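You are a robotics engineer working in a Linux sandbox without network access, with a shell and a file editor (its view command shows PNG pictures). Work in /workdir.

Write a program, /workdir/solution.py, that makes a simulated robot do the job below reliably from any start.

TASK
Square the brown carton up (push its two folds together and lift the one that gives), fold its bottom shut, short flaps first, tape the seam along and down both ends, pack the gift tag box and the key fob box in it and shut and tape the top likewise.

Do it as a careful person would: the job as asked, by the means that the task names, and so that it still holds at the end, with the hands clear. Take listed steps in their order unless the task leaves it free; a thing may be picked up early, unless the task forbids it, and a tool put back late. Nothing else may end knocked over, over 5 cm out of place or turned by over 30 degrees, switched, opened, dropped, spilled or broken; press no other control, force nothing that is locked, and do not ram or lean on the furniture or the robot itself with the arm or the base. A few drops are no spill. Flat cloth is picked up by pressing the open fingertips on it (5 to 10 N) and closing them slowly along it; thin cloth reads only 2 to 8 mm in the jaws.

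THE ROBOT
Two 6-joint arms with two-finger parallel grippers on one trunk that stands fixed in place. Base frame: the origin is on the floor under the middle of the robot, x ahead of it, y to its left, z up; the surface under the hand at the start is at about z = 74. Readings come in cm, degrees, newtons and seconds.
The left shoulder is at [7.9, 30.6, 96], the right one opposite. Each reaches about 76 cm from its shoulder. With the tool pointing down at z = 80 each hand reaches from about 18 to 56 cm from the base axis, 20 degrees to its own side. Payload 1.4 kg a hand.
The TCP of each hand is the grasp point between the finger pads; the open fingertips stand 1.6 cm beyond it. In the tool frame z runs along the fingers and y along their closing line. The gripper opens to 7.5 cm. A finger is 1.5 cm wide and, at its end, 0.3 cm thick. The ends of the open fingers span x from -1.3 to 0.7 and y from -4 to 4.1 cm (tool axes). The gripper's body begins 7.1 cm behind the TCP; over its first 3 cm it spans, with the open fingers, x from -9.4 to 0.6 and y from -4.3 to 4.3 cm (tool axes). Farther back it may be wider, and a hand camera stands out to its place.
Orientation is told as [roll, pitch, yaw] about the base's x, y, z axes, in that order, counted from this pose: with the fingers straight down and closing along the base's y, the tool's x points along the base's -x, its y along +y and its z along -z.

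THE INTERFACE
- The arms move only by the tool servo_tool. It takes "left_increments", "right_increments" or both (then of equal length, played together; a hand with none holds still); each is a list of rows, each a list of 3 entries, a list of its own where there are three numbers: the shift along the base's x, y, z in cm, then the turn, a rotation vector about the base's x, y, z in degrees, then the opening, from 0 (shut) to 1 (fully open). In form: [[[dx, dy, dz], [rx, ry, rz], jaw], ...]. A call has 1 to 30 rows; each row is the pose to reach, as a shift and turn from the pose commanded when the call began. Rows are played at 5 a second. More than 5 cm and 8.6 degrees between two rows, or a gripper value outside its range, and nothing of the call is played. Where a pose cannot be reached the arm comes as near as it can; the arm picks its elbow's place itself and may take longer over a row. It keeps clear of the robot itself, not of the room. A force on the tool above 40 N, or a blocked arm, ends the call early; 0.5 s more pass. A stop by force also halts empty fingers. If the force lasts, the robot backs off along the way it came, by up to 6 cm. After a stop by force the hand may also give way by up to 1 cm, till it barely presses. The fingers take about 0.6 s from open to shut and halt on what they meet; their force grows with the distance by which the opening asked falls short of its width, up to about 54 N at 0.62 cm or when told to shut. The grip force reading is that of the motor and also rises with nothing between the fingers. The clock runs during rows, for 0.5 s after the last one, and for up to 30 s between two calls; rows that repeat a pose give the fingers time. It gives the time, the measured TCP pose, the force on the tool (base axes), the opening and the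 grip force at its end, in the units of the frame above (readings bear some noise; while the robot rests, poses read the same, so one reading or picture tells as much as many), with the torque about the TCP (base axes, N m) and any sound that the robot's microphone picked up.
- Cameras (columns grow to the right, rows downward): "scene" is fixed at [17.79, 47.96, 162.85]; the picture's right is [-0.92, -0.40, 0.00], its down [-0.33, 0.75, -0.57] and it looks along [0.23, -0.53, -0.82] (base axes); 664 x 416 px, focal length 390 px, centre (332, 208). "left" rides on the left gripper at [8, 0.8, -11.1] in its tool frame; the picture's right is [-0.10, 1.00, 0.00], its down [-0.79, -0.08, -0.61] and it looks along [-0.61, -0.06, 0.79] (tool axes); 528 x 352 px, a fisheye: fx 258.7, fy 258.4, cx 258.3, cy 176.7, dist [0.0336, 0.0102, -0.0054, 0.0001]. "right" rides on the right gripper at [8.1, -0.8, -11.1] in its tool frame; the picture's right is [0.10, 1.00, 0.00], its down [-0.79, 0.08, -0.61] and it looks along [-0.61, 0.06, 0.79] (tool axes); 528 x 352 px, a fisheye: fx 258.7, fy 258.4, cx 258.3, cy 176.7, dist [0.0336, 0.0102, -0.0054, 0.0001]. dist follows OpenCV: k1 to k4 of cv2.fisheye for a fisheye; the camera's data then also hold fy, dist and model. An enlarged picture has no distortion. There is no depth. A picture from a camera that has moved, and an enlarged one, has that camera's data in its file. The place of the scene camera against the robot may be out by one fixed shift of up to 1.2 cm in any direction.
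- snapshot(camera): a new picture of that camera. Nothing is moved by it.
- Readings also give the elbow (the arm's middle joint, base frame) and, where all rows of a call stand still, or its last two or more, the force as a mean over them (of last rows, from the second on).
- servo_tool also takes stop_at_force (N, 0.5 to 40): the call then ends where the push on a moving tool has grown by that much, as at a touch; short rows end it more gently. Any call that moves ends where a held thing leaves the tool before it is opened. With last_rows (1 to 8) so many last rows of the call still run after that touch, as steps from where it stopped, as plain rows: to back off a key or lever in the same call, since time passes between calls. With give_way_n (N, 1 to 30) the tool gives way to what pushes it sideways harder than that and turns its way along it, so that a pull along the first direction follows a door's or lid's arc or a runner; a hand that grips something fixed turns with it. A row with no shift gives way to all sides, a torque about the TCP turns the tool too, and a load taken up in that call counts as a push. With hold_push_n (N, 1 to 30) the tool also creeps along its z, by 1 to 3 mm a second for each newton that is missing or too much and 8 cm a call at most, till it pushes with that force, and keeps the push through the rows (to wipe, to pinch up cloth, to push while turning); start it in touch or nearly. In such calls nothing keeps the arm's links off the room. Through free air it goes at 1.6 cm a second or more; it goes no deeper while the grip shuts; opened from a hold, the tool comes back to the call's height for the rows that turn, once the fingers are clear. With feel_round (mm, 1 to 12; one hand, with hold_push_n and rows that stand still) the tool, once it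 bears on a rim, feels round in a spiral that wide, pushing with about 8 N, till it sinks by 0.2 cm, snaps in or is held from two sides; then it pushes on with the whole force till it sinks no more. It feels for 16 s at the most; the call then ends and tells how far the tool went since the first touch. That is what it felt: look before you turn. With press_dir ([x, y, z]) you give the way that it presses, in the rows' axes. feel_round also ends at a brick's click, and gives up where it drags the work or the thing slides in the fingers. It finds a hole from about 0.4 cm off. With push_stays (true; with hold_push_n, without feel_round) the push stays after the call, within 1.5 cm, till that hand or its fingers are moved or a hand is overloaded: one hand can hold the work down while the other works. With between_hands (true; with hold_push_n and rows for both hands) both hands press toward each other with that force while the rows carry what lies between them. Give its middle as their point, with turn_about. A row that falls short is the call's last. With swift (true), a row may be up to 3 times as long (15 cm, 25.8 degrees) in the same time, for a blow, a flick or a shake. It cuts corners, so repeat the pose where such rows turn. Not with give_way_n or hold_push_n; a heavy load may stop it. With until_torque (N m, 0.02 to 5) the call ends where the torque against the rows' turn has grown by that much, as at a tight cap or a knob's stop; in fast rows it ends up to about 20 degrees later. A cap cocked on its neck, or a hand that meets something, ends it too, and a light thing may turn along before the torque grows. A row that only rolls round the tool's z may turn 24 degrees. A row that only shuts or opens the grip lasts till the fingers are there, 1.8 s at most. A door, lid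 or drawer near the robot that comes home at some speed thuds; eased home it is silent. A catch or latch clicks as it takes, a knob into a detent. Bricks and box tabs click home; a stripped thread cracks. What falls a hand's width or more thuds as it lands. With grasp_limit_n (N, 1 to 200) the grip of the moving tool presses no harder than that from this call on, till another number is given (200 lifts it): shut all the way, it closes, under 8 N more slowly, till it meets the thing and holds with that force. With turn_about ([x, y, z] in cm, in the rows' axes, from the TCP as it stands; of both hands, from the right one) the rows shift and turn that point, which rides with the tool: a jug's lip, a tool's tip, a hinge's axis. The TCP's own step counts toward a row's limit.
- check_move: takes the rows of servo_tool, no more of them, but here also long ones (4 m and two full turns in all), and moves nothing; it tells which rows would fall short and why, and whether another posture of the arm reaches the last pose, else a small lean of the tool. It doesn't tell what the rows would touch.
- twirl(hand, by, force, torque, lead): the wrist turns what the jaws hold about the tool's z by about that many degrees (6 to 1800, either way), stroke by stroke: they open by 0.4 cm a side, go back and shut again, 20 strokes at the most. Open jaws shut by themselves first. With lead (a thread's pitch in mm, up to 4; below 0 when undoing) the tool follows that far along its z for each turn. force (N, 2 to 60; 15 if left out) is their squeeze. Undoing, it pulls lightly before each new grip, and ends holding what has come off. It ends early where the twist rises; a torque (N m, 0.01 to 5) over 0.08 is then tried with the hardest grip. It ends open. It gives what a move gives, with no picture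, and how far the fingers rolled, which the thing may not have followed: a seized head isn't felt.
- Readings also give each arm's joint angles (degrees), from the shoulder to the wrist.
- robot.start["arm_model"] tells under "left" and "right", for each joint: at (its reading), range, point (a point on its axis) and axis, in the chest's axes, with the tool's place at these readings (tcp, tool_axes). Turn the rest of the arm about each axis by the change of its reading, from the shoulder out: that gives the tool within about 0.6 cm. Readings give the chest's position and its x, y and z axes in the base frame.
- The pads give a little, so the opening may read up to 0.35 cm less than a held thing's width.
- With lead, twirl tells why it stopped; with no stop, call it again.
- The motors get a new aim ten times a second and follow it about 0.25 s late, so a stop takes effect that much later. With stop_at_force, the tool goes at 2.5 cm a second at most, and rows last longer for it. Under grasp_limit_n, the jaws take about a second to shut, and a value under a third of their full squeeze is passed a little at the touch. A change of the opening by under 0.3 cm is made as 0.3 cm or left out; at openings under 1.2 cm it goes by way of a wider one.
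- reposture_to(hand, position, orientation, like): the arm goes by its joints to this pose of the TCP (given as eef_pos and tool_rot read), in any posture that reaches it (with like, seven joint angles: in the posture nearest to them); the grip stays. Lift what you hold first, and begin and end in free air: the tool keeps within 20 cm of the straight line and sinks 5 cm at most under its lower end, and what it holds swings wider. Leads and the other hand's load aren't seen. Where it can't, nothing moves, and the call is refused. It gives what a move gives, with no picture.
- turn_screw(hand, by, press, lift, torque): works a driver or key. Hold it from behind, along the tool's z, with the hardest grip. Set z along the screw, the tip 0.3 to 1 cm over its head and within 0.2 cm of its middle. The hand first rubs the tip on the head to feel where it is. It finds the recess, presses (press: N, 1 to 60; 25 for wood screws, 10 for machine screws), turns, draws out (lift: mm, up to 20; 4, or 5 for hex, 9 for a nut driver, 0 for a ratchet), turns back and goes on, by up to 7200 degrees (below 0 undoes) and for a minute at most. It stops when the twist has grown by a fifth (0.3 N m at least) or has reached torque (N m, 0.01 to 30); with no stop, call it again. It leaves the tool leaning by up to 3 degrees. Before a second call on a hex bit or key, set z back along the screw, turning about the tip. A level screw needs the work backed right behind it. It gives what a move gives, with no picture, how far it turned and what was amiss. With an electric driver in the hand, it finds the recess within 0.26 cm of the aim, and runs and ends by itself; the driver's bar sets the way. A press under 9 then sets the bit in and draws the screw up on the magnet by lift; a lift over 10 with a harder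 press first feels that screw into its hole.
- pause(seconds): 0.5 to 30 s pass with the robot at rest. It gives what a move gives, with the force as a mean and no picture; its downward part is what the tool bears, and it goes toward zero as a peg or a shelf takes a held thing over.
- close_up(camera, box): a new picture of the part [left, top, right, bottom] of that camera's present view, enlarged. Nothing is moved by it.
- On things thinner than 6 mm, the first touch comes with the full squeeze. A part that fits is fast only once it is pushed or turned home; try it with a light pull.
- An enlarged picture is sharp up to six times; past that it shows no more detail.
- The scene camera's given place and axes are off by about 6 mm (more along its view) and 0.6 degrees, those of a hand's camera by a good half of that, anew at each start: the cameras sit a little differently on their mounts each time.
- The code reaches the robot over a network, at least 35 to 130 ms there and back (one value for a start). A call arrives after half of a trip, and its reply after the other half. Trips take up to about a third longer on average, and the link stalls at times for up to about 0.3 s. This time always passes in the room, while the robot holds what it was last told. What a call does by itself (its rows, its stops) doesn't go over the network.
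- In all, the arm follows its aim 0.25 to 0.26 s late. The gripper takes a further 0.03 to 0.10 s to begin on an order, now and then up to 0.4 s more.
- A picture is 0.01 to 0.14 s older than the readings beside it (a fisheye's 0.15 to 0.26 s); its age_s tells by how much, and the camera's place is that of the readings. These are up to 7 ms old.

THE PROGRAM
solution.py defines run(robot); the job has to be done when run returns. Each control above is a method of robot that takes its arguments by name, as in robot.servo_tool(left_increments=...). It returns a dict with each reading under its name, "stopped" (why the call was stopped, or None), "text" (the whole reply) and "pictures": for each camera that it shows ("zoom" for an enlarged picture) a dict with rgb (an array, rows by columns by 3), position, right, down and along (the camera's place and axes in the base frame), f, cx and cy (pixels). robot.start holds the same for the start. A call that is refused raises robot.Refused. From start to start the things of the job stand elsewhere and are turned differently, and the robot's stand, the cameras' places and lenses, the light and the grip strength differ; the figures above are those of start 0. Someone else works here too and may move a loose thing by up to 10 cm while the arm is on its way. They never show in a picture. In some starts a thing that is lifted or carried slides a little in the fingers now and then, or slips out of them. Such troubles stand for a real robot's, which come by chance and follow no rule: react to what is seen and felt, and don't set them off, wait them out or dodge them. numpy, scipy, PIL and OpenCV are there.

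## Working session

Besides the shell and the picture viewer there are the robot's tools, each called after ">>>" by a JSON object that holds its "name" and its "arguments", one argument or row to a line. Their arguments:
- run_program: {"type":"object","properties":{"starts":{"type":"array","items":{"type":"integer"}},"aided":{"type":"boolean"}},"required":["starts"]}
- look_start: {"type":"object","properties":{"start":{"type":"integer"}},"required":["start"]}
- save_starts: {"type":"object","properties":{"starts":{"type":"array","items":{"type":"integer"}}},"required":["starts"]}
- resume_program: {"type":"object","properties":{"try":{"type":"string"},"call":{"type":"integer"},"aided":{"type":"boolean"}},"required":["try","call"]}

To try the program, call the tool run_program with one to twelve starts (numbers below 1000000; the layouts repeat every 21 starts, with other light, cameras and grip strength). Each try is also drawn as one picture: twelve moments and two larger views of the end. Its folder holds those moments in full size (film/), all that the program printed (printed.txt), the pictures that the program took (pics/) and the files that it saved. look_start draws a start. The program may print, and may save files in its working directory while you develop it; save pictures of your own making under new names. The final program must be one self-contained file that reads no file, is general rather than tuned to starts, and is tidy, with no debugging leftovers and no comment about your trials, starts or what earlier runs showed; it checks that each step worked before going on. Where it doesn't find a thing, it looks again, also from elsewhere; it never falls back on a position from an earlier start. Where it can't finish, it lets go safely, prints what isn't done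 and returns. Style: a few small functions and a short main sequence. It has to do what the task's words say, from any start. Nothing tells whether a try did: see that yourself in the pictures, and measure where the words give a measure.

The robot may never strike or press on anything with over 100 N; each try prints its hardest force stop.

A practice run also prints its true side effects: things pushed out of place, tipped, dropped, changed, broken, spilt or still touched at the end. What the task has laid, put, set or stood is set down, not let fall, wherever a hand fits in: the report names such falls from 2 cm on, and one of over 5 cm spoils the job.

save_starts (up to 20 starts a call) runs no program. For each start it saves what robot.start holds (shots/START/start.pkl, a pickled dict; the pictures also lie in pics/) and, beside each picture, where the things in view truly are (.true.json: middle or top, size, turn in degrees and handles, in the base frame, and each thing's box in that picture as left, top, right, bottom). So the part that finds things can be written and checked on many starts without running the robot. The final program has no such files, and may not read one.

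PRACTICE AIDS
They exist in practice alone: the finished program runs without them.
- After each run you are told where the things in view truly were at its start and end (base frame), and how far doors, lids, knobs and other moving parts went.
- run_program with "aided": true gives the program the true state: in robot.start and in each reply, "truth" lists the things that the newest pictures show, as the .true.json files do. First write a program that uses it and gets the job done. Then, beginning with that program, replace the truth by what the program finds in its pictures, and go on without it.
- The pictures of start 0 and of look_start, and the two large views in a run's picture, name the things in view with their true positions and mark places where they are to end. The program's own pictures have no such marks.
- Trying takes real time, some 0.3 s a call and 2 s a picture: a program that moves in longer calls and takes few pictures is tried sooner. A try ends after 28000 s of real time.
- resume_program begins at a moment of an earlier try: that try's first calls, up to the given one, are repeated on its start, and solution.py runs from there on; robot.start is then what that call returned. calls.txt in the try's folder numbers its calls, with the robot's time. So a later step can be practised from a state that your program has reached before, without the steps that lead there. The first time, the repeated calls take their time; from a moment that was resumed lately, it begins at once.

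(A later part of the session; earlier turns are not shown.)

```bash
cd /workdir; cat prog/a_model.py prog/b_rig.py
```

```text
"""Squares up a flat carton, shuts and tapes its bottom, packs two boxes in it, shuts and tapes its top.

Lengths are in cm, angles in degrees and forces in N, in the robot's base frame. Things are found by
fitting their outlines to the pictures of the two hand cameras. The joints are soft, so a push is
made by commanding the joint deflection that goes with it, and it is felt the same way.
"""
from collections import namedtuple
from contextlib import contextmanager, suppress
from functools import cached_property
from itertools import islice, product

import cv2
import numpy as np
from scipy.ndimage import map_coordinates
from scipy.optimize import least_squares
from scipy.spatial.distance import cdist
from scipy.spatial.transform import Rotation

X, Y, Z = np.eye(3)
NONE = np.zeros(3)
DOWN = np.diag([-1.0, 1.0, -1.0])
TABLE = 74.0


class Failed(Exception):
    """A step didn't work out."""


def check(condition, trouble):
    if not condition:
        raise Failed(trouble)


# ---------------------------------------------------------------- geometry

def vec(*values):
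    return np.array(values, float)


def length(v):
    return np.linalg.norm(v, axis=-1)


def unit(v):
    return v / max(length(v), 1e-9)


def sin(degrees):
    return np.sin(np.radians(degrees))


def cos(degrees):
    return np.cos(np.radians(degrees))


def bearing(v):
    return np.degrees(np.arctan2(v[1], v[0]))


def wrap(angle, near=0.0, period=360):
    return near + (angle - near + period / 2) % period - period / 2


def rot(axis, degrees):
    """Rotation about a unit axis; an array of angles gives a stack of matrices."""
    a = np.asarray(degrees, float)[..., None, None]
    K = np.array([[0, -axis[2], axis[1]], [axis[2], 0, -axis[0]], [-axis[1], axis[0], 0]])
    return np.eye(3) + sin(a) * K + (1 - cos(a)) * (K @ K)


def to_rotvec(R):
    return Rotation.from_matrix(R).as_rotvec(degrees=True)


def from_rotvec(v):
    return Rotation.from_rotvec(v, degrees=True).as_matrix()


def aim(azimuth, tilt, roll=0.0):
    """Tool axes: tilted from straight down toward an azimuth, then rolled about the fingers."""
    return rot(Z, azimuth) @ rot(Y, -tilt) @ DOWN @ rot(Z, roll)


class Frame:
    """A level frame at a pose (x, y, azimuth) and a height over the table; U is at the azimuth, V left of it."""

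    def __init__(self, pose, height=0.0):
        self.origin, self.azimuth, self.axes = vec(*pose[:2], TABLE + height), pose[2], rot(Z, pose[2])
        self.U, self.V = self.axes.T[:2]

    def __call__(self, u, v, z):
        return self.origin + self.axes @ vec(u, v, z)

    def of(self, point):
        return (point - self.origin) @ self.axes


def between(start, end):
    """Poses along the straight way from one to the other."""
    return np.linspace(start, end, int(length((vec(*end) - start) / vec(3, 3, 10))) + 2)


def near(pose, goal, distance, angle):
    return length(pose[:2] - goal[:2]) < distance and abs(wrap(pose[2] - goal[2], period=180)) < angle


class Solid(namedtuple("Solid", "centre axes half round", defaults=[False])):
    """A cuboid, or a disc about its third axis."""
    CUBE = np.array(list(product((-1, 1), repeat=3)))
    DISC = np.array([(cos(a), sin(a), z) for a in range(0, 360, 20) for z in (-1, 1)])

    def moved(self, R, shift):
        return self._replace(centre=R @ self.centre + shift, axes=R @ self.axes)

    def corners(self):
        return self.centre + ((self.DISC if self.round else self.CUBE) * self.half) @ self.axes.T

    def surface(self):
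        grid = np.array(list(product(*(np.linspace(-1, 1, int(half / 2) + 2) for half in self.half))))
        return self.corners() if self.round else self.centre + (grid * self.half) @ self.axes.T

    def distance(self, points):
        local = np.abs((points - self.centre) @ self.axes)
        if self.round:
            local[..., :2] = np.hypot(local[..., :1], local[..., 1:2]) * vec(1, 0)
        out = local - self.half
        return length(np.maximum(out, 0)) + np.minimum(out.max(-1), 0)


def block(low, high):
    return Solid((vec(*low) + high) / 2, np.eye(3), (vec(*high) - low) / 2)


# ---------------------------------------------------------------- the arms' build

LIMITS = np.array([[-148, 148], [-88, 118], [34, 175], [-88, 88], [-88, 88], [-118, 118]])
STIFFNESS = np.radians(vec(80, 80, 80, 10, 10, 10)) * 100  # N cm per degree
FRICTION = vec(50, 60, 50, 8, 8, 6)  # N cm
UPPER_ARM, FOREARM, WRIST, HAND = vec(0, 0, 26.4), vec(24.5, 0, 6), vec(7.4, 0, 0), vec(4.4, 0, 16.63)
TIP = vec(-0.3, 0, 1.6)
OPENING = 7.5


def forward(base, q):
    """Tool position and axes, and the points and axes of the six joints, for one or many postures."""
    q = np.moveaxis(q, -1, 0)
    swivel = rot(Z, q[0])
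    upper, fore, wrist = (swivel @ rot(Y, a) for a in (q[1], q[1] + q[2] - 90, q[1] + q[2] + q[3] - 90))
    R = wrist @ rot(Z, -q[4]) @ rot(X, q[5]) @ rot(Y, 90)
    chain = base + np.cumsum([swivel @ NONE, swivel @ X * 2, upper @ UPPER_ARM, fore @ FOREARM, wrist @ WRIST,
                              R @ NONE], axis=0)
    axes = [swivel @ Z, upper @ Y, upper @ Y, upper @ Y, -wrist @ Z, R @ Z]
    return chain[5] + R @ HAND, R, chain, np.array(axes)


def inverse(base, p, R):
    """Joint angles for a tool pose; beyond the arm's length the elbow comes out stretched, past its limit."""
    wrist = p - R @ HAND - base
    swivel = bearing(wrist)
    R, wrist = rot(Z, -swivel) @ R, rot(Z, -swivel) @ wrist
    sideways = -np.degrees(np.arcsin(np.clip(R[1, 2], -1, 1)))
    pitch = np.degrees(np.arctan2(-R[2, 2], R[0, 2]))
    roll = bearing(((rot(Y, pitch) @ rot(Z, -sideways)).T @ R[:, 1])[1:])
    x, _, z = wrist - rot(Y, pitch) @ WRIST - 2 * X
    a, b, d = length(UPPER_ARM), length(FOREARM), np.hypot(x, z)
    at_shoulder, at_elbow = np.degrees(np.arccos(np.clip([(a * a + d * d - b * b) / (2 * a * d),
                                                          (a * a + b * b - d * d) / (2 * a * b)], -1, 1)))
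    lift, elbow = bearing((z, x)) - at_shoulder, 180 - at_elbow + bearing(FOREARM[::2])
    return vec(swivel, lift, elbow, wrap(pitch - lift - elbow + 90), sideways, roll)


def margin(q):
    return np.minimum(q - LIMITS[:, 0], LIMITS[:, 1] - q).min()


def levers(base, q, point):
    """Joint torques per newton at a point that moves with the hand."""
    _, _, chain, axes = forward(base, q)
    return np.cross(axes, point - chain)


def hand_parts(jaw):
    """Surface points of the two fingers, the body, the motor and the camera, in the tool frame."""
    profile = [(1.6, -0.7, .25), (0.4, -1.7, .4), (-0.8, -2.8, .6), (-2, -3.8, 1), (-3.4, -5, 1.6),
               (-4.7, -7, 2.2), (-5.6, -9.5, 2.6)]
    finger = np.array([(x, jaw * OPENING / 2 + y, z) for z, back, thick in profile
                       for x in np.linspace(back, .65, int(1.8 - back / 2.5) + 1) for y in (0, thick)])
    body = [(x, y, z) for x in np.linspace(-9.5, .6, 5) for y in (-4.3, 0, 4.3) for z in (-7, -9.4)]
    motor = [(-4.4 + 3.5 * cos(a), 3.5 * sin(a), z) for a in range(0, 360, 60) for z in (-12, -16, -20)]
    camera = list(product((6.9, 10.1), (-1.9, 1.9), (-10.9, -14.1))) + [(x, 0, -12) for x in (1, 3, 5)]
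    return [finger, finger * vec(1, -1, 1), np.array(body), np.array(motor), np.array(camera)]


# ---------------------------------------------------------------- the things

CARD = 0.35
HALF_LENGTH, HALF_WIDTH, HALF_HEIGHT, FLAP = 11.0, 7.5, 5.05, 7.6
STANCES = {"standing": np.eye(3), "lying": np.column_stack([X, Z, -Y]), "on end": rot(Y, 90)}
ROLLER = vec(23.55, -3.35, 2.9)  # from the table under the middle of the tape gun's handle
ROOM = [block((-50, -200, 0), (200, 200, TABLE)), block((-15, -43, 0), (15, 43, 89)),
        block((-9, -3.5, 0), (-2, 3.5, 170)), block((69, -90, 0), (200, 60, 78)),
        block((74, -60, 0), (200, 20, 104))]


class Shape(namedtuple("Shape", "solids")):
    """A form that doesn't bend."""

    def bent(self, amounts):
        return self


class Form(namedtuple("Form", "stance shear far near short below", defaults=[0, 0, 0, 0])):
    """The carton's shape: its corner angle, and how far its two long flaps, its short flaps and the flaps
    of its other end are folded in. Its length lies at its azimuth."""

    def bent(self, amounts):
        """The form with its first four angles changed, each in units of how much it tends to vary."""
        play = 0 if self == FLAT else vec(10, 0, 0, 0) if self.stance == "lying" else vec(2, 10, 10, 10)
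        return Form(self.stance, *(self[1:5] + play * amounts), self.below)

    @cached_property
    def solids(self):
        slant = vec(cos(self.shear), sin(self.shear), 0)
        walls = [(-slant * HALF_WIDTH, X, HALF_LENGTH, HALF_HEIGHT, self.far),
                 (slant * HALF_WIDTH, -X, HALF_LENGTH, HALF_HEIGHT, self.near),
                 (X * HALF_LENGTH, slant, HALF_WIDTH, HALF_HEIGHT - CARD, self.short),
                 (-X * HALF_LENGTH, -slant, HALF_WIDTH, HALF_HEIGHT - CARD, self.short)]
        cards = []
        for middle, along, width, height, above in walls:
            inward = vec(-along[1], along[0], 0)
            middle = middle - inward * CARD / 2
            cards.append(Solid(middle, np.column_stack([along, Z, inward]), vec(width, height, CARD / 2)))
            for up, fold in ((Z, above), (-Z, self.below)):
                out, face = up * cos(fold) + inward * sin(fold), inward * cos(fold) - up * sin(fold)
                cards.append(Solid(middle + up * height + out * FLAP / 2, np.column_stack([along, out, face]),
                                   vec(width - .3, FLAP / 2, CARD / 2)))
        cards = [card.moved(STANCES[self.stance], 0) for card in cards]
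        lowest = min(card.centre[2] - np.abs(card.axes[2]) @ card.half for card in cards)
        cards = [card.moved(np.eye(3), -Z * lowest) for card in cards]
        if self == FLAT:  # only its upper layer shows, and the tips of the long flaps under it
            return cards[3:6] + cards[9:] + [card._replace(half=card.half - 2 * X) for card in cards[1:3]]
        return cards


FLAT = Form("lying", 2)


class Thing:
    """Something on the table: its colour, its shape and where it is believed to be."""
    coloured = slice(None)

    def __init__(self, name, colour, form, pose):
        self.name, self.colour, self.form, self.pose = name, colour, form, vec(*pose)

    def solids(self, pose=None, form=None):
        frame = Frame(self.pose if pose is None else pose)
        return [solid.moved(frame.axes, frame.origin) for solid in (form or self.form).solids]

    def middle(self):
        return np.mean([solid.centre for solid in self.solids()[self.coloured]], axis=0)


class Box(Thing):
    """A small box, with its length at its azimuth. Grasps are tool poses in its own frame."""
    weight, squeeze, period, jaw, skews = 2.4, 28, 180, 1.0, (0, -14, 14)

    def __init__(self, name, colour, size, pose):
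        self.width, self.height, self.balance = size[1], size[2], Z * size[2] / 2
        self.grasps = [(self.balance + Z * 1.5 - rot(Z, way) @ X * sin(tilt) * 2, aim(way, tilt))
                       for tilt in (30, 15, 45, 0, 60, -15, -30, -45) for way in (0, 180)]
        super().__init__(name, colour, Shape([Solid(self.balance, np.eye(3), vec(*size) / 2 - .1)]), pose)


class Gun(Thing):
    """The tape gun as it lies, with its handle at its azimuth: handle, hub, roll, roller and side plate."""
    weight, squeeze, period, width, jaw, balance, coloured = 4.3, 200, 360, 2.2, .7, vec(11, 1.2, 2.9), slice(2)
    grasps, skews = [(vec(3, 0, 2.4), aim(0, tilt)) for tilt in (30, 20, 40, 10, 50)], (0,)

    def __init__(self, name, colour, pose):
        solids = [block((-6, -1, 1.2), (7, 1, 4.6)), Solid(vec(13.05, 2.5, 5.2), np.eye(3), vec(3.8, 3.8, .3), True),
                  Solid(vec(13.05, 2.5, 2.9), np.eye(3), vec(5.45, 5.45, 2.4), True),
                  Solid(ROLLER, np.eye(3), vec(1.2, 1.2, 2.9), True), block((7, -4, 0), (23.5, 1, .5))]
        super().__init__(name, colour, Shape(solids), pose)


# ---------------------------------------------------------------- moving

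# A true tool pose; loads are the (point, force) pairs that act on the hand there.
Goal = namedtuple("Goal", "p R jaw loads", defaults=[None, ()])


def fingertip(tip, R, jaw=0.0, push=NONE):
    return Goal(tip - R @ TIP, R, jaw, [(tip, -push)])


class Arm:
    """One arm: its calibration, what it was last told and what it holds."""

    def __init__(self, rig, name, side):
        self.rig, self.name, self.side = rig, name, side
        self.shoulder = vec(6, 30 * side, 96)
        self.home = Goal(vec(25, 22 * side, 111), aim(-45 * side, 40), 1.0)
        self.errors = np.zeros(15)  # joint zeros, tool shift, camera shift, camera turn
        self.order, self.give = self.read(), np.zeros(6)  # the commanded angles, and how far loads bend them
        self.jaw, self.held, self.grasp = 1.0, None, None
        middle = vec(35, 25 * side, 90)
        self.drift = np.radians(levers(self.shoulder, inverse(self.shoulder, middle, DOWN), middle))
        camera, (p, R, _, _) = rig.reading["pictures"][name], forward(self.shoulder, self.order)
        self.mount = R.T @ (camera["position"] - p), R.T @ camera_axes(camera)

    @property
    def other(self):
        return self.rig.arms[self.side > 0]

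    def base(self, errors=None):
        """The true shoulder: whatever the joint zeros, the readings are nearly right in the middle of the range."""
        errors = self.errors if errors is None else errors
        return self.shoulder + errors[6:9] - errors[:6] @ self.drift

    def read(self):
        R = Rotation.from_euler("xyz", self.rig.reading[self.name + "_tool_rot"], degrees=True).as_matrix() @ DOWN
        return inverse(self.shoulder, vec(*self.rig.reading[self.name + "_eef_pos"]), R)

    def joints(self):
        return self.read() + self.errors[:6]

    def pose(self):
        return forward(self.base(), self.joints())[:2]

    def tip(self):
        p, R = self.pose()
        return p + R @ TIP

    def gap(self):
        return self.rig.reading[self.name + "_finger_gap"]

    def push(self, point, loads=()):
        """The force that the hand puts out at a point, beyond bearing the known loads."""
        base, q = self.base(), self.joints()
        torque = (self.order - self.read()) * STIFFNESS + sum(levers(base, q, at) @ force for at, force in loads)
        return np.linalg.lstsq(levers(base, q, point) / FRICTION[:, None], torque / FRICTION, rcond=None)[0]

    def solve(self, goal):
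        """The command for a goal, and how far the goal's loads bend the joints."""
        q = inverse(self.base(), goal.p, goal.R)
        give = sum((levers(self.base(), q, at) @ force for at, force in goal.loads), np.zeros(6)) / STIFFNESS
        return q - give - self.errors[:6], give

    def slack(self, goals):
        return min(margin(self.solve(goal)[0]) for goal in goals)

    def move(self, *goals, **pace):
        self.rig.move({self: goals}, **pace)

    def grip(self, jaw, force=200):
        self.rig.play({self: [(self.order, jaw)]}, 1, 1, rest=4, grasp_limit_n=force)

    def spheres(self, postures, jaw):
        """Centres and radii of spheres over the hand, what it holds and the links, for many postures."""
        p, R, chain, _ = forward(self.base(), postures)
        load = [(solid.surface() - self.grasp[0]) @ self.grasp[1] for solid in self.held.form.solids] if self.held else []
        points = np.vstack(hand_parts(jaw) + load)
        links = [chain[i] + (chain[i + 1] - chain[i]) * t for i, n in ((1, 3), (2, 6), (3, 2))
                 for t in np.linspace(0, 1, n + 1)[1:]]
        centres = np.concatenate([p[:, None] + points @ R.transpose(0, 2, 1), np.stack(links, 1)], 1)
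        return centres, np.r_[np.zeros(len(points)), np.full(len(links), 3.5)]

    def clearance(self, postures, jaw, skip=None):
        """For each posture, the least distance to the room, the things, the other arm and the shoulder."""
        centres, radii = self.spheres(postures, jaw)
        things = [thing for thing in self.rig.things if thing not in (skip, self.held, self.other.held)]
        gaps = np.min([s.distance(centres) for s in ROOM + [s for thing in things for s in thing.solids()]], axis=0)
        points, sizes = self.other.spheres(self.other.joints()[None], self.other.jaw)
        apart = (cdist(centres.reshape(-1, 3), points[0]) - sizes).min(1).reshape(gaps.shape) - 2.5
        own = np.where(radii, np.inf, length(centres - self.shoulder) - 5.5)
        return (np.min([gaps, apart, own], axis=0) - radii).min(1)

    def room(self, goals, jaw, skip=None):
        return self.clearance(np.array([inverse(self.base(), goal.p, goal.R) for goal in goals]), jaw, skip)

    def route(self, corners, jaw):
        """Postures along a route in joint space, and by how much it keeps clear of everything."""
        legs = [np.linspace(a, b, int(np.abs(b - a).max() / 3) + 2)[1:] for a, b in zip(corners, corners[1:])]
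        postures = np.vstack([corners[0], *legs])
        gaps = self.clearance(postures, jaw)
        gone = np.r_[0, np.cumsum(length(np.diff(forward(NONE, postures)[0], axis=0)))]
        need = np.minimum(2.5, np.minimum(gaps[0] + gone / 6, gaps[-1] + (gone[-1] - gone) / 6) - .4)
        return postures, (gaps - need).min()

    def detours(self, start, end):
        """Routes to try: straight, over the top, by way of home, then through random postures."""
        def raised(q, height):
            p, R, _, _ = forward(NONE, q)
            return np.clip(inverse(NONE, p + Z * height, R), LIMITS[:, 0] + 8, LIMITS[:, 1] - 8)
        yield [start, end]
        for height in (5, 10, 16):
            yield [start, raised((start + end) / 2, height), end]
            yield [start, raised(start, height), raised(end, height), end]
        yield [start, raised(start, 5), inverse(self.shoulder, *self.home[:2]), raised(end, 5), end]
        chance = np.random.default_rng(0)
        for spread in np.linspace(6, 30, 150):
            yield [start, *(raised(q + chance.normal(0, spread, 6), 6) for q in (start, end)), end]

    def travel(self, goal):
        """Goes to a goal through free air, round whatever is in the way."""
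        (order, give), zeros = self.solve(goal), self.errors[:6]
        check(margin(order) >= 0, f"the {self.name} arm can't reach {goal.p.round()}")
        jaw, best = self.jaw if goal.jaw is None else goal.jaw, (None, -np.inf)
        for corners in self.detours(self.order + self.give + zeros, order + give + zeros):
            best = max(best, self.route(corners, max(jaw, self.jaw)), key=lambda route: route[1])
            if best[1] >= 0:
                break
        check(best[1] > -1, f"the {self.name} arm has no free way to {goal.p.round()}")
        postures = best[0] - np.linspace(self.give, give, len(best[0])) - zeros
        self.give = give
        self.rig.play({self: [(q, jaw) for q in spaced(postures)]}, step=4.8, turn=8.4)

    def look(self):
        self.rig.call("pause", seconds=.5)
        return View(self, self.rig.robot.snapshot(camera=self.name)["pictures"][self.name])


class Rig:
    """The two arms and what is known of the things around them."""

    def __init__(self, robot):
        self.robot, self.reading, self.heard = robot, robot.start, []
        self.carton = Thing("brown carton", "brown", FLAT, (48, -22, -85))
        self.tags = Box("gift tag box", "green", (12.5, 5.2, 7.5), (50, 10, 0))
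        self.fobs = Box("key fob box", "red", (11, 5, 6), (50, 10, 0))
        self.gun = Gun("tape gun", "blue", (43, -53, 0))
        self.things = [self.carton, self.tags, self.fobs, self.gun]
        self.arms = self.left, self.right = Arm(self, "left", 1), Arm(self, "right", -1)

    def call(self, control, arms=(), **options):
        try:
            self.reading = getattr(self.robot, control)(**options)
        except self.robot.Refused as refusal:
            self.reading = {**self.reading, "text": "", "stopped": str(refusal)}
        lines = self.reading["text"].splitlines()
        self.heard += [sound for line in lines if line.startswith("heard:") for sound in line[6:].strip().split(", ")]
        trouble = self.reading["stopped"] or next((line for line in lines if "out of reach" in line), None)
        for arm in arms if trouble else ():
            arm.order, arm.give = arm.read(), np.zeros(6)
        check(not trouble, trouble)

    def play(self, orders, step, turn, rest=0, **options):
        """Leads the arms together through lists of (joint command, jaw), on straight lines."""
        rows = {arm: [] for arm in orders}
        start = last = {arm: forward(arm.shoulder, arm.order)[:2] for arm in orders}
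        for stage in zip(*orders.values()):
            ends = {arm: forward(arm.shoulder, q)[:2] for arm, (q, _) in zip(orders, stage)}
            legs = {arm: (p - last[arm][0], to_rotvec(R @ last[arm][1].T)) for arm, (p, R) in ends.items()}
            count = int(max(max(length(d) / step, length(w) / turn) for d, w in legs.values())) + 1
            for arm, (_, jaw) in zip(orders, stage):
                arm.jaw = arm.jaw if jaw is None else jaw
                (p, R), (d, w) = last[arm], legs[arm]
                rows[arm] += [(p + d * t, from_rotvec(w * t) @ R, float(arm.jaw)) for t in np.arange(1, count + 1) / count]
            last = ends
        rows = {arm: way + way[-1:] * rest for arm, way in rows.items()}
        while any(rows.values()):
            count = min(min(30, within_half_turn(start[arm][1], way)) for arm, way in rows.items())
            for arm, way in rows.items():
                (p0, R0), rows[arm], start[arm] = start[arm], way[count:], way[count - 1][:2]
                options[arm.name + "_increments"] = [[(p - p0).tolist(), to_rotvec(R @ R0.T).tolist(), jaw]
                                                     for p, R, jaw in way[:count]]
                arm.order = inverse(arm.shoulder, *start[arm])
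            self.call("servo_tool", orders, **options)

    def move(self, ways, step=1.0, turn=6.0, rest=0):
        """Moves one arm, or both together, through lists of goals."""
        for arm, goals in ways.items():
            check(arm.slack(goals) >= 0, f"the {arm.name} arm can't reach all of the way to {goals[-1].p.round()}")
        for arm, goals in ways.items():
            arm.give = arm.solve(goals[-1])[1]
        self.play({arm: [(arm.solve(goal)[0], goal.jaw) for goal in goals] for arm, goals in ways.items()},
                  step, turn, rest)

    def travel(self, goals):
        """Takes the arms to their goals one after the other; one that is in the way makes room."""
        arms = sorted(goals, key=lambda arm: -arm.room([goals[arm]], 1.0)[0])
        if arms[0].room([goals[arms[0]]], 1.0)[0] < 1.5:
            arms[0].other.travel(arms[0].other.home)
        for arm in arms:
            arm.travel(goals[arm])

    def both(self, goal, *stages, **pace):
        """Moves both arms through goal(arm, *stage) for each stage."""
        self.move({arm: [goal(arm, *stage) for stage in stages] for arm in self.arms}, **pace)


def within_half_turn(R0, rows):
    return next((i for i, row in enumerate(rows) if np.trace(row[1] @ R0.T) < -.9), len(rows))


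def spaced(postures):
    """The same route with one posture for each row that the servo plays."""
    p, R, _, _ = forward(NONE, postures)
    turns = length(to_rotvec(R[1:] @ R[:-1].transpose(0, 2, 1)))
    rows = np.r_[0, np.cumsum(np.maximum(length(np.diff(p, axis=0)) / 3.5, turns / 7.5) + 1e-6)]
    marks = np.linspace(0, rows[-1], int(rows[-1]) + 2)[1:]
    return np.column_stack([np.interp(marks, rows, q) for q in postures.T])
```

```bash
cd /workdir; cat prog/c_see.py prog/d_handle.py prog/f_main.py; cat dev/hook.py
```

```text
# ---------------------------------------------------------------- seeing

LENS, PICTURE = np.array([[260, 0, 400], [0, 260, 260], [0, 0, 1.0]]), (800, 360)
CAMERA, SIGHT = vec(8, 0, -11.1), vec(-sin(16), 0, cos(16))  # in the tool frame; the sight line clears the fingers

Colour = namedtuple("Colour", "hue span faint full tint")  # faint and full are saturations; the tint marks edges
COLOURS = {"brown": Colour(32, 11, .2, .27, X - Z), "green": Colour(155, 42, .22, .36, Y - X),
           "red": Colour(-8, 22, .2, .55, X - Y), "blue": Colour(215, 12, .36, .46, Z - X)}
ERROR_SIZES = np.repeat([.7, 2.5, .3, .25, .4], 3)
Edges = namedtuple("Edges", "view weights pixels normals sizes sought")
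Fit = namedtuple("Fit", "count share overlap pose form")


def camera_axes(picture):
    return from_rotvec(to_rotvec(np.column_stack([picture[axis] for axis in ("right", "down", "along")])))


def sample(image, pixels, order=1):
    return map_coordinates(image, [pixels[..., 1], pixels[..., 0]], order=order)


def cover(outlines):
    mask = np.zeros(PICTURE[::-1], np.uint8)
    for pixels in outlines:
        cv2.fillConvexPoly(mask, cv2.convexHull(np.int32(pixels * 8)), 1, shift=3)
    return mask


def white_balanced(rgb, free):
    plain, cast = np.log(rgb[(free > 0) & (rgb.max(2) < 250) & (rgb.min(2) > 50)][::9]), np.zeros(3)
    for spread in (.5, .25, .15):
        grey = plain[np.ptp(plain - cast, axis=1) < spread]
        cast = grey.mean(0) if len(grey) > 200 else cast
    return np.float32(rgb * np.exp(cast.mean() - cast))


def evidence(hsv, colour):
    """How much each pixel speaks for the colour, from -1 to 1; all but brown things carry pale labels."""
    depth = np.clip((hsv[..., 1] - colour.faint) / (colour.full - colour.faint), -1, 1)
    own = np.where(np.abs(wrap(hsv[..., 0] - colour.hue)) < colour.span, depth, -1)
    if colour is not COLOURS["brown"]:
        patches = cv2.findContours(np.uint8(own > .1), cv2.RETR_EXTERNAL, cv2.CHAIN_APPROX_SIMPLE)[0]
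        own = np.maximum(own, np.where(cover(patches), .3, -1))
    return own


class View:
    """A hand camera's picture with the lens's bending taken out and the robot's own parts blanked."""

    def __init__(self, arm, picture):
        self.arm, self.q = arm, arm.read()
        lens = np.array([[picture["f"], 0, picture["cx"] - .5], [0, picture["fy"], picture["cy"] - .5], [0, 0, 1]])
        maps = cv2.fisheye.initUndistortRectifyMap(lens, vec(*picture["dist"]), np.eye(3), LENS, PICTURE, cv2.CV_32F)
        rgb = cv2.remap(cv2.GaussianBlur(np.float32(picture["rgb"]), (0, 0), .6), *maps, cv2.INTER_LINEAR)
        (p, R), (centres, radii) = arm.pose(), arm.other.spheres(arm.other.joints()[None], arm.other.jaw)
        parts = [p + part @ R.T for part in hand_parts(arm.gap() / OPENING)[:2]]
        parts += [centre + Solid.CUBE * (radius + 1.5) for centre, radius in zip(centres[0], radii)]
        blank = cover(self.project(part) for part in parts if self.local(part)[:, 2].min() > 1) | (rgb.max(2) < 4)
        self.free = 1 - cv2.dilate(blank, np.ones((11, 11)))
        self.rgb = white_balanced(rgb, self.free)
        hsv = cv2.cvtColor(self.rgb, cv2.COLOR_RGB2HSV)
        self.evidence = {name: evidence(hsv, colour) * self.free for name, colour in COLOURS.items()}
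        self.tint = {name: self.rgb @ np.float32(colour.tint) for name, colour in COLOURS.items()}

    def local(self, points, errors=None):
        errors = self.arm.errors if errors is None else errors
        (p, R, _, _), (place, axes) = forward(self.arm.base(errors), self.q + errors[:6]), self.arm.mount
        return (points - p - R @ (place + errors[9:12])) @ (R @ from_rotvec(errors[12:]) @ axes)

    def project(self, points, errors=None):
        seen = self.local(points, errors) @ LENS.T
        return seen[..., :2] / np.maximum(seen[..., 2:], 1)


def shown(thing, pose=None, form=None):
    return thing.solids(pose, form)[thing.coloured]


def corners_of(solids):
    return np.vstack([solid.corners() for solid in solids])


def outline(view, solids):
    """Points along the silhouette, as weights of the corners, with their pixels and outward normals."""
    corners = corners_of(solids)
    pixels, picks, local = view.project(corners), np.eye(len(corners)), view.local(corners)
    hulls, weights, normals, first = [], [], [], 0
    for solid in solids:
        own = first + np.arange(len(solid.corners()))
        first += len(own)
        if solid.half[2] < CARD:  # a card's cut edges are dark: only its nearer face shows its colour
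            own = min(own[::2], own[1::2], key=lambda face: length(local[face].mean(0)))
        hulls.append(own[cv2.convexHull(np.float32(pixels[own]), returnPoints=False)[:, 0]])
        for a, b in zip(hulls[-1], np.roll(hulls[-1], -1)):
            count = min(int(length(pixels[b] - pixels[a]) / 5 + .5), 30)
            shares = (np.arange(count)[:, None] + .5) / max(count, 1)
            weights.append(picks[a] * (1 - shares) + picks[b] * shares)
            normals.append(np.tile(unit(pixels[b] - pixels[a])[::-1] * vec(1, -1), (count, 1)))
    weights, normals = np.vstack(weights), np.vstack(normals)
    body, pixels = cover(pixels[hull] for hull in hulls), view.project(weights @ corners)
    outside = np.max([sample(body, pixels + normals * reach, 0) for reach in (3, 7)], axis=0)
    seen = sample(view.free, pixels, 0) * sample(body, pixels - 3 * normals, 0) > outside
    return weights[seen], pixels[seen], normals[seen]


def match(view, colour, solids, window):
    """Where the picture has the colour's edge, within a window across the silhouette that widens nearby."""
    weights, pixels, normals = outline(view, solids)
    sizes = np.clip(30 / view.local(weights @ corners_of(solids))[:, 2], 1, 2)
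    steps = np.arange(-2 * window - 3, 2 * window + 3.1, .5)

    def across(image, shift, order=1):
        return sample(image, pixels[:, None] + normals[:, None] * (steps + shift)[:, None], order)
    tint = view.tint[colour]
    drop = across(tint, -1.5) - across(tint, 1.5)
    likely = drop * (across(tint, 3) < .6 * across(tint, -3)) * (across(view.evidence[colour], -3, 0) > 0)
    likely *= across(view.free, 3, 0) * (np.abs(steps) <= window * sizes[:, None])
    peak = likely.max(1, keepdims=True)
    crest = np.maximum(drop - .6 * peak, 1e-9) * (np.abs(steps - steps[likely.argmax(1), None]) < 3)
    pixels, found = pixels + normals * (crest @ steps / crest.sum(1))[:, None], peak[:, 0] > 4
    return Edges(view, weights[found], pixels[found], normals[found], sizes[found], len(pixels))


def misfit(edges, corners, errors=None):
    return ((edges.view.project(edges.weights @ corners, errors) - edges.pixels) * edges.normals).sum(1) / edges.sizes


def overlap(thing, views, pose=None, form=None):
    """How many pixels within the thing's silhouette have its colour, less those that haven't."""
    solids = shown(thing, pose, form)
    return sum((view.evidence[thing.colour] * cover(view.project(s.corners()) for s in solids)).sum() for view in views)


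def rough_poses(thing, form, views, spans):
    """The likeliest poses on a grid about the believed one: those where most of the thing has its colour."""
    solids = shown(thing, NONE, form)
    inner = np.vstack([s.centre + (s.corners() - s.centre) * share for s in solids for share in (.8, .4)])
    inner = inner[np.random.default_rng(0).permutation(len(inner))[:64]]
    grid = [np.arange(-(span // step), span // step + 1) * step for span, step in zip(spans, (1.2, 1.2, 7))]
    offsets = np.array(list(product(*grid)))
    poses = thing.pose + offsets
    points = inner @ rot(Z, -poses[:, 2]) + (poses * vec(1, 1, 0))[:, None]
    score = sum(sample(view.evidence[thing.colour], view.project(points), 0).sum(1) for view in views)
    score = score - length(offsets / spans)
    for _ in range(4):
        best = poses[score.argmax()]
        yield best
        score[length((poses - best) / vec(4, 4, 25)) < 1] = -np.inf


def refine(thing, form, views, start):
    """Fits the pose, and how the form is bent, to the edges in the pictures."""
    def misfits(x):
        corners = corners_of(shown(thing, x[:3], form.bent(x[3:])))
        return np.concatenate([misfit(e, corners) for e in edges])

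    def residuals(x):
        tamed = np.arctan(misfits(x) * 2 / window) * window / 2
        return np.r_[tamed * 3 / np.sqrt(len(tamed) + 15), (x - prior) / sizes]
    x = prior = np.r_[start, 0, 0, 0, 0]
    sizes = vec(1, 1, 3, 1, 1, 1, 1)
    for window in (16, 10, 6, 4):
        edges = [match(view, thing.colour, shown(thing, x[:3], form.bent(x[3:])), window) for view in views]
        x = least_squares(residuals, x, x_scale=sizes, max_nfev=6).x
    count, pose, form = (np.abs(misfits(x)) < 2.5).sum(), x[:3], form.bent(x[3:])
    return Fit(count, count / max(sum(e.sought for e in edges), 1), overlap(thing, views, pose, form), pose, form)


def worth(fit):
    return fit.overlap * (1 + fit.share)


def best_fit(thing, form, views, spans):
    fits = [refine(thing, form, views, thing.pose)]
    for pose in rough_poses(thing, form, views, spans):
        if not any(near(pose, fit.pose, 2, 8) and fit.share > .5 for fit in fits):
            fits.append(refine(thing, form, views, pose))
        if max(fits, key=worth).share > .7:
            break
    return max(fits, key=worth)


def recognise(thing, views, forms=(), spans=(11, 11, 35)):
    """Updates the thing's pose, and which of the forms it has, and tells whether the pictures show it."""
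    fit = max((best_fit(thing, form, views, spans) for form in forms or [thing.form]), key=worth)
    found = fit.count >= 15 and fit.share >= .45 and fit.overlap > 0
    if found:
        thing.pose, thing.form = fit.pose, fit.form
    return found


def viewpoints(arm, thing):
    """Free postures from which the hand's camera has the thing above the fingers."""
    target, goals = thing.middle(), []
    distances = (38, 46) if target[2] > TABLE + 6 else (27, 35, 45)
    for azimuth, steep, distance, roll in product(range(-120, 121, 15), (10, 25, 40, 55), distances, (-30, 0, 30)):
        R = aim(azimuth, steep - 16, roll)
        goals.append(Goal(target - R @ (SIGHT * distance + CAMERA), R, 1.0))
    options = [(inverse(arm.base(), goal.p, goal.R), goal) for goal in goals]
    options = [(q, goal) for q, goal in options if margin(q) > 8 and q[2] > 55]
    free = arm.clearance(np.array([q for q, _ in options]), 1.0) > 4.5 if options else []
    return [option for option, ok in zip(options, free) if ok]


def survey(arm, thing):
    """Pictures of the thing: from the nearest place, then from postures that differ as much as they can."""
    taken = []
    while options := viewpoints(arm, thing):
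        q, goal = (max(options, key=lambda option: length(option[0] - taken).min()) if taken else
                   min(options, key=lambda option: length(option[0] - arm.joints())))
        taken.append(q)
        arm.travel(goal)
        yield arm.look()


def find(thing, arms, forms=(), spans=(11, 11, 35)):
    """Looks for the thing about its believed place, then more widely and from elsewhere."""
    surveys, views = [survey(arm, thing) for arm in arms], []
    for wider in (1, 1.4, 1.8):
        views = views[-len(arms):] + [view for pictures in surveys for view in islice(pictures, 1)]
        if views and recognise(thing, views, forms, vec(*spans) * wider):
            return views
    raise Failed(f"the {thing.name} isn't to be seen")


def confirm(thing, arms):
    """Looks from where the hands are, just before they touch the thing: it may have been moved."""
    pose, views = thing.pose, [arm.look() for arm in arms]
    check(recognise(thing, views) and near(thing.pose, pose, 1.8, 8), f"the {thing.name} has been moved")


def calibrate(rig, count):
    """Fits the errors of both arms and their cameras, and the flat carton's pose, to many pictures of it."""
    def residuals(x):
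        corners, errors = corners_of(shown(carton, x[:3])), dict(zip(rig.arms, x[3:].reshape(2, -1)))
        return np.concatenate([misfit(e, corners, errors[e.view.arm]) * .4 for e in edges] + [x[3:] / sizes[3:]])
    carton, views, sizes = rig.carton, [], np.r_[1, 1, 2, ERROR_SIZES, ERROR_SIZES]
    for arm in rig.arms:
        arm.other.travel(arm.other.home)
        views += [arm.other.look(), *islice(survey(arm, carton), count)]
    poses = [next(rough_poses(carton, FLAT, [view], (11, 11, 21))) for view in views]
    for window in (20, 16, 8, 4, 3):
        edges = [match(view, carton.colour, shown(carton, pose), window) for view, pose in zip(views, poses)]
        x = least_squares(residuals, np.r_[carton.pose, rig.left.errors, rig.right.errors], loss="soft_l1",
                          f_scale=window / 10, x_scale=sizes, max_nfev=8).x
        carton.pose, (rig.left.errors, rig.right.errors) = x[:3], x[3:].reshape(2, -1)
        poses = [carton.pose] * len(views)
    return (np.abs(residuals(x)[:-30]) < .6).sum() / max(sum(e.sought for e in edges), 1)


# ---------------------------------------------------------------- handling things

def tries(what, done, count=4):
    """Counts attempts until the thing is done."""
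    for attempt in range(count):
        if done():
            return
        yield attempt
    check(done(), f"it didn't work to {what}")


@contextmanager
def careful(rig):
    """Whatever goes wrong within, the hands end free, so that they can look and try again."""
    try:
        yield
    except Failed as trouble:
        print("Trouble:", trouble)
        let_go(rig)


def let_go(rig):
    """Takes the force off, lays back what is still held and draws the hands away."""
    for arm in rig.arms[::-1]:
        if arm.held and abs(arm.gap() - arm.held.width) > .8:
            arm.held = None
        with suppress(Failed):
            if arm.held:
                arm.travel(holding(arm.held, arm.grasp, Frame(arm.held.pose, 3)))
                put_down(arm, arm.held.pose)
            else:
                back_off(arm)


def back_off(arm, distance=5):
    p, R = arm.pose()
    jaw = max(arm.jaw, min(1, (arm.gap() + 1.5) / OPENING))
    ways = [[Goal(p, R, jaw), Goal(p + way * distance, R, jaw)] for way in (-R @ Z, unit(Z - R @ Z), Z, NONE)]
    arm.move(*max(ways, key=lambda goals: min(arm.slack(goals), 1) + min(arm.room(goals, jaw)[1], 1)), step=1.5)


def grasping(grasp, frame, jaw=None):
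    return Goal(frame(*grasp[0]), frame.axes @ grasp[1], jaw)


def holding(thing, grasp, frame, *loads):
    return grasping(grasp, frame)._replace(loads=[(frame(*thing.balance), -Z * thing.weight), *loads])


def take(arm, thing, grasp, skew=0):
    """Grips the thing; fingers that come down askew turn it by that much."""
    arm.travel(grasping(grasp, Frame(thing.pose + Z * skew, 8), 1.0))
    confirm(thing, [arm])
    thing.pose = thing.pose + Z * skew
    arm.move(*(grasping(grasp, Frame(thing.pose, lift), thing.jaw) for lift in (7, 0)))
    arm.grip(0, thing.squeeze)
    check(abs(arm.gap() - thing.width) < .6, f"the {thing.name} isn't in the fingers")
    arm.held, arm.grasp = thing, grasp


def put_down(arm, pose):
    thing, grasp = arm.held, arm.grasp
    arm.move(holding(thing, grasp, Frame(pose, .5)), holding(thing, grasp, Frame(pose)), grasping(grasp, Frame(pose)),
             step=.6)
    arm.held, thing.pose = None, vec(*pose)
    arm.grip((thing.width + 1.5) / OPENING)
    arm.move(grasping(grasp, Frame(pose, 8)), step=2)


def carry(arm, end):
    """Carries the held thing just over the table, round other things, or else over them."""
    start = arm.held.pose
    vias = sorted(product(range(38, 62, 4), range(-58, 33, 5), (start[2], end[2])),
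                  key=lambda via: length(via[:2] - start[:2]) + length(via[:2] - end[:2]))
    for lift, *corners in [(1.8, start, end), *((1.8, start, via, end) for via in vias[:50]), (10, start, end)]:
        goals = [holding(arm.held, arm.grasp, Frame(pose, lift))
                 for leg in zip(corners, corners[1:]) for pose in between(*leg)]
        room = arm.room(goals, arm.held.width / OPENING)
        if room.min() > min(room[0], room[-1], 1.2) - .3 and arm.slack(goals) > 0:
            return arm.move(*goals, step=1.5)
    raise Failed(f"there is no way for the {arm.held.name}")


def room_for(rig, thing, place):
    points = np.vstack([solid.surface() for solid in thing.solids(place)])
    return min(solid.distance(points).min() for other in rig.things if other is not thing for solid in other.solids())


def plan_shift(rig, thing, arms, places):
    """The first free place that an arm can take the thing to, with that arm, its best grasp and skew."""
    def ease(option):
        arm, grasp, skew, end = option
        goals = [grasping(grasp, Frame(pose, lift)) for pose in (thing.pose + Z * skew, end) for lift in (0, 4, 8)]
        slack = arm.slack(goals) / 15
        return slack if slack < .1 else min(slack, arm.room(goals, thing.jaw, thing).min() / .7, 1 - abs(skew) / 30)
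    for place in places:
        ends = [vec(*place) + Z * turn for turn in range(-720, 721, thing.period)
                if abs(place[2] + turn - thing.pose[2]) <= 180]
        if room_for(rig, thing, place) > .8:
            best = max(product(arms, thing.grasps, thing.skews, ends), key=ease)
            if ease(best) > .2:
                return best
    raise Failed(f"no hand can move the {thing.name}")


def relocate(rig, thing, arms, places, stopovers=(), tolerance=2.0):
    """Moves a box or the gun to one of the places, if need be by way of a stopover."""
    for _ in tries(f"move the {thing.name}", lambda: any(near(thing.pose, p, tolerance, 10) for p in places), 5):
        rig.travel({arm: arm.home for arm in rig.arms})
        arm, grasp, skew, end = plan_shift(rig, thing, arms, [*places, *stopovers])
        with careful(rig):
            take(arm, thing, grasp, skew)
            carry(arm, end)
            put_down(arm, end)
            if recognise(thing, [arm.look()]):
                continue
        find(thing, [arm], spans=(16, 16, 60))


# ---------------------------------------------------------------- the job

def find_things(rig):
    """Finds everything roughly from above, calibrates on the flat carton, then finds the rest exactly."""
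    things, views = rig.things, [arm.look() for arm in rig.arms]
    rig.things = [Thing("working place", None, Shape([block((30, -75, 0), (70, 35, 8))]), NONE)]
    for arm in rig.arms:
        arm.travel(arm.home)
        views.append(arm.look())
    for thing, spans in ((rig.carton, (12, 24, 42)), (rig.tags, (20, 25, 90)), (rig.fobs, (20, 25, 90))):
        thing.pose = next(rough_poses(thing, thing.form, views, spans))
    check(any(calibrate(rig, 3) > .6 for _ in range(3)), "the carton isn't to be seen")
    find(rig.gun, [rig.right], spans=(16, 18, 42))
    for box in (rig.tags, rig.fobs):
        find(box, [rig.left], spans=(11, 11, 90))
    rig.things, rig.gun.home = things, rig.gun.pose.copy()


def make_room(rig):
    """Sets the boxes and the gun aside and lays the carton in the middle, where both arms calibrate on it."""
    stopovers = [(x, y, azimuth) for x in (50, 44, 56) for y in (12, 6, 18) for azimuth in (0, 30, -30)]
    places = {rig.fobs: vec(60.5, 21.5, -12), rig.tags: vec(61, 12.5, -12)}
    for box in sorted(places, key=lambda box: -room_for(rig, box, places[box])):
        relocate(rig, box, rig.arms, [places[box]], stopovers)
    lay_out(rig)
    relocate(rig, rig.gun, [rig.right], [GUN_REST])
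    check(any(calibrate(rig, 6) > .7 for _ in range(2)), "the arms can't be calibrated")


def shut_bottom(rig):
    turn_to(rig, Form("standing", 87.4), 90)
    fold_flaps(rig, packed=False)


def pack_boxes(rig):
    turn_to(rig, rig.carton.form._replace(stance="on end"), 180)
    turn_to(rig, Form("standing", 92.6, below=90), 180)
    pack(rig, rig.tags, 3.2, 4, 0, [(-1.5, 22, 15, 10), (-3.5, 13, 10, 3), (-5.5, 7, 12, 0), (-7, 1.3, 12, 0)])
    pack(rig, rig.fobs, 2.8, 0, .6, [(1.5, 22, 15, 10), (.8, 13, 10, 4), (.2, 7, 8, 2), (-.2, .9, 7, 0)])


def shut_top(rig):
    fold_flaps(rig, packed=True)


def tidy_up(rig):
    if hasattr(rig.gun, "home"):
        relocate(rig, rig.gun, [rig.right], [rig.gun.home])
    for arm in rig.arms:
        arm.travel(arm.home)


STEPS = [("finding the things", find_things), ("making room", make_room), ("squaring the carton up", square_up),
         ("folding the bottom shut", shut_bottom), ("taping the bottom", tape_shut), ("packing the boxes", pack_boxes),
         ("folding the top shut", shut_top), ("taping the top", tape_shut)]


def run(robot):
    rig, left_to_do = Rig(robot), list(STEPS)
    with careful(rig):
        while left_to_do:
            left_to_do[0][1](rig)
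            left_to_do.pop(0)
    with careful(rig):
        tidy_up(rig)
    print("Not done: " + ", ".join(name for name, _ in left_to_do) if left_to_do else "Done.")


# ================= dev hook
import sys, pickle, zlib
np.set_printoptions(precision=1, suppress=True, linewidth=200)
D = dict(n=0, seen={}, shots=[], states={}, last={}, theta=2, recs=[], rig=None, t=0, fit=None)
NAMES = {"F": "brown carton", "R": "brown carton right wall", "B": "brown carton back wall", "L": "brown carton left wall"}
for _s, _n in (("F", "front"), ("R", "right"), ("B", "back"), ("L", "left")):
    NAMES[_s + "BF"], NAMES[_s + "TF"] = f"brown carton {_n} bottom flap", f"brown carton {_n} top flap"
def panels(theta, flaps):
    u, w, n = np.eye(3); s = u * cos(theta) + n * sin(theta); L = -11 * u + n * CARD / 2; out = []
    for name, a, e, ln, hh, inward in (("F", L, u, 22, 5.05, n), ("R", L + 22 * u, s, 15, 4.7, np.cross(s, w)), ("B", L + 15 * s, u, 22, 5.05, -n), ("L", L, s, 15, 4.7, -np.cross(s, w))):
        mid = a + e * ln / 2 - inward * CARD / 2; out.append((name, mid))
        for end, sg in (("B", -1), ("T", 1)):
            f = flaps.get(name + end + "F", 0); out.append((name + end + "F", mid + sg * w * hh + (sg * w * cos(f) + inward * sin(f)) * 3.8))
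    return out
def true_carton(S=None):
    S = S or D["seen"]; now = lambda k: S[NAMES[k]]["now"]
    th = [now(k) if k != "B" else 180 - now(k) for k in "LRB" if NAMES[k] in S]
    theta = D["theta"] = th[0] if th else D["theta"]
    flaps = {k: now(k) for k in NAMES if len(k) == 3 and NAMES[k] in S}
    B = panels(theta, flaps); mid = np.mean([b[1] for b in B if len(b[0]) == 1], 0)
    M = np.array([b[1] - mid for b in B if NAMES[b[0]] in S]); P = np.array([S[NAMES[b[0]]]["centre"] for b in B if NAMES[b[0]] in S])
    if len(P) < 3: return None
    A = Rotation.align_vectors(P - P.mean(0), M - M.mean(0))[0].as_matrix()
    return P.mean(0) - A @ M.mean(0), A, theta, flaps
def true_pose(thing):
    S = D["seen"]
    if thing.colour == "brown":
        t = true_carton()
        if t is None: return None, ""
        c, A, th, fl = t; up = np.abs(A[2]).argmax()
        return vec(*c[:2], bearing(A[:, 1 if up == 0 else 0])), f"z{c[2]:.1f} tilt{np.degrees(np.arccos(min(1,abs(A[2, up])))):.0f} th{th:.0f} " + " ".join(f"{k[:2]}{v:.0f}" for k, v in fl.items() if abs(v) > 3)
    t = S.get({"tape gun": "blue tape gun"}.get(thing.name, thing.name))
    if t is None: return None, ""
    return (vec(*t["handles"][0][:2], t["yaw"]), "") if thing.colour == "blue" else (vec(*t["centre"][:2], t["yaw"] + 90), f"z{t['centre'][2]:.1f}")
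def where(k=2):
    f, N = sys._getframe(1), []
    while f:
        if f.f_code.co_name[0] not in "<_" and f.f_code.co_name != "print" and f.f_code.co_name not in ("call", "play", "move", "both", "roll", "run", "go", "where", "log", "recognise", "tell"): N.append(f.f_code.co_name)
        if f.f_code.co_name == "run": break
        f = f.f_back
    return "<".join(N[:k])
LOG, _print, MAX_TROUBLE = open("log.txt", "w"), print, 4
def log(*a): _print(f"[{D['n']} {D['t']:.0f}s]", *a, file=LOG, flush=True)
def print(*a):
    log(*a); _print(f"[{D['n']}]", *a); D["troubles"] = D.get("troubles", 0) + (a[0] == "Trouble:")
    if D["troubles"] > MAX_TROUBLE: raise Abort
class Abort(BaseException): pass
def tell(thing, tag=""):
    p, info = true_pose(thing)
    if p is None: return log(tag, thing.name, thing.pose, "no truth")
    e = thing.pose - p; e[2] = wrap(e[2], period=180)
    log(tag, thing.name.split()[1], thing.pose, "err", e, info)
def state(rig):
    return dict(arms=[(a.errors, a.order, a.give, a.jaw, a.mount, a.held and a.held.name, a.grasp) for a in rig.arms], n=D["n"], extra={k: v for k, v in vars(rig).items() if isinstance(v, (int, float, np.ndarray, bool))},
                things={t.name: (t.pose.copy(), tuple(t.form) if isinstance(t.form, Form) else None, t in rig.things, getattr(t, "home", None)) for t in (rig.carton, rig.tags, rig.fobs, rig.gun)})
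def restore(rig, S):
    T = {t.name: t for t in rig.things}; D["n"] = S["n"]; vars(rig).update(S.get("extra", {}))
    for a, s in zip(rig.arms, S["arms"]): a.errors, a.order, a.give, a.jaw, a.mount, held, a.grasp = s; a.held = T.get(held)
    for name, (pose, form, there, home) in S["things"].items():
        t = T[name]; t.pose = pose; t.home = home
        if form: t.form = Form(*form)
        if not there: rig.things.remove(t)
class _Robot:
    def __init__(s, r): s.r, s.start, s.Refused = r, r.start, r.Refused
    def __getattr__(s, name):
        def _f(**k):
            rig = D["rig"]
            if rig: D["states"][D["n"]] = pickle.dumps(state(rig))
            D["n"] += 1
            try: r = getattr(s.r, name)(**k)
            except s.Refused as e: log("REFUSED", where(), e); raise
            D["t"] = r.get("t", D["t"])
            if r.get("truth"): D["seen"] = {t["name"]: t for t in r["truth"]}
            if r.get("stopped"): log("STOP", where(), r["stopped"])
            for l in r["text"].splitlines():
                if l.startswith("heard:") or "out of reach" in l: log(where(), l[:150])
            if rig:
                for t in (rig.tags, rig.fobs, rig.gun):
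                    p = true_pose(t)[0]
                    if p is not None:
                        if t.name in D["last"] and length(p[:2] - D["last"][t.name][:2]) > 1.5 and t not in (rig.left.held, rig.right.held): log("MOVED", t.name, D["last"][t.name], p, where())
                        D["last"][t.name] = p
            if name == "snapshot" and k["camera"] != "scene":
                D["shots"].append((k["camera"], r["pictures"][k["camera"]], {**{a: b for a, b in rig.reading.items() if a not in ("pictures", "truth")}, "errors": (rig.left.errors.copy(), rig.right.errors.copy()), "seen": D["seen"], "n": D["n"]}))
            return r
        return _f
_look, _recognise, _best_fit, _calibrate, _run, _move = Arm.look, recognise, best_fit, calibrate, run, Rig.move
def look(arm):
    v = _look(arm); v.index = len(D["shots"]) - 1; return v
Arm.look = look
def best_fit(*a):
    f = _best_fit(*a); D["fit"].append(f); return f
def recognise(thing, views, forms=(), *a, **k):
    D["fit"] = []; before = thing.pose.copy(); D["recs"].append((D["n"], thing.name, before, [tuple(f) for f in forms or [thing.form] if isinstance(f, Form)], [v.index for v in views], a, k, where()))
    ok = _recognise(thing, views, forms, *a, **k); f = max(D["fit"], key=worth)
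    tell(thing, f"{'' if ok else 'NOT FOUND '}{where()} #{len(D['recs']) - 1} {f.count}/{f.share:.2f} d{length((thing.pose - before)[:2]):.1f} " + (f.form[0][:2] + ",".join(f"{x:.0f}" for x in f.form[1:5]) if isinstance(f.form, Form) and f.form != FLAT else ""))
    return ok
def calibrate(rig, count):
    s = _calibrate(rig, count); tell(rig.carton, f"calib {s:.2f} L{rig.left.errors[:9]} R{rig.right.errors[:9]}"); return s
def move(rig, ways, *a, **k):
    _move(rig, ways, *a, **k); w = where(1)
    if any(x in w for x in VERBOSE):
        t = true_pose(rig.carton)
        log(" ", w, *[f"{arm.name[0]} miss{arm.pose()[0] - g[-1].p}" for arm, g in ways.items()], t[0], t[1])
Rig.move = move
VERBOSE = ("slide", "push_folds", "tumble", "centre", "short", "crease", "drag", "shut_flaps", "run_tape", "lower_in")
RESUME, ONLY = None, None
class _Rig(Rig):
    def __init__(s, robot):
        if RESUME and not robot.start.get("pictures", {}).keys() >= {"left", "right"}:
            robot.start = {**robot.start, "pictures": {h: dict(position=NONE, right=X, down=Y, along=Z) for h in ("left", "right")}}
        super().__init__(robot); D["rig"] = s
        if RESUME: restore(s, pickle.loads(RESUME))
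Rig = _Rig
def run(robot):
    r = _Robot(robot); D["seen"] = {t["name"]: t for t in robot.start.get("truth", [])}
    if ONLY: STEPS[:] = ONLY
    STEPS[:] = [(n, (lambda rig, n=n, f=f: (log("=====", n), f(rig)))) for n, f in STEPS]
    try: _run(r)
    except Abort: pass
    finally:
        pickle.dump((robot.start, D["shots"], D["seen"], D["recs"]), open("data.pkl", "wb")); pickle.dump(D["states"], open("states.pkl", "wb"))
```

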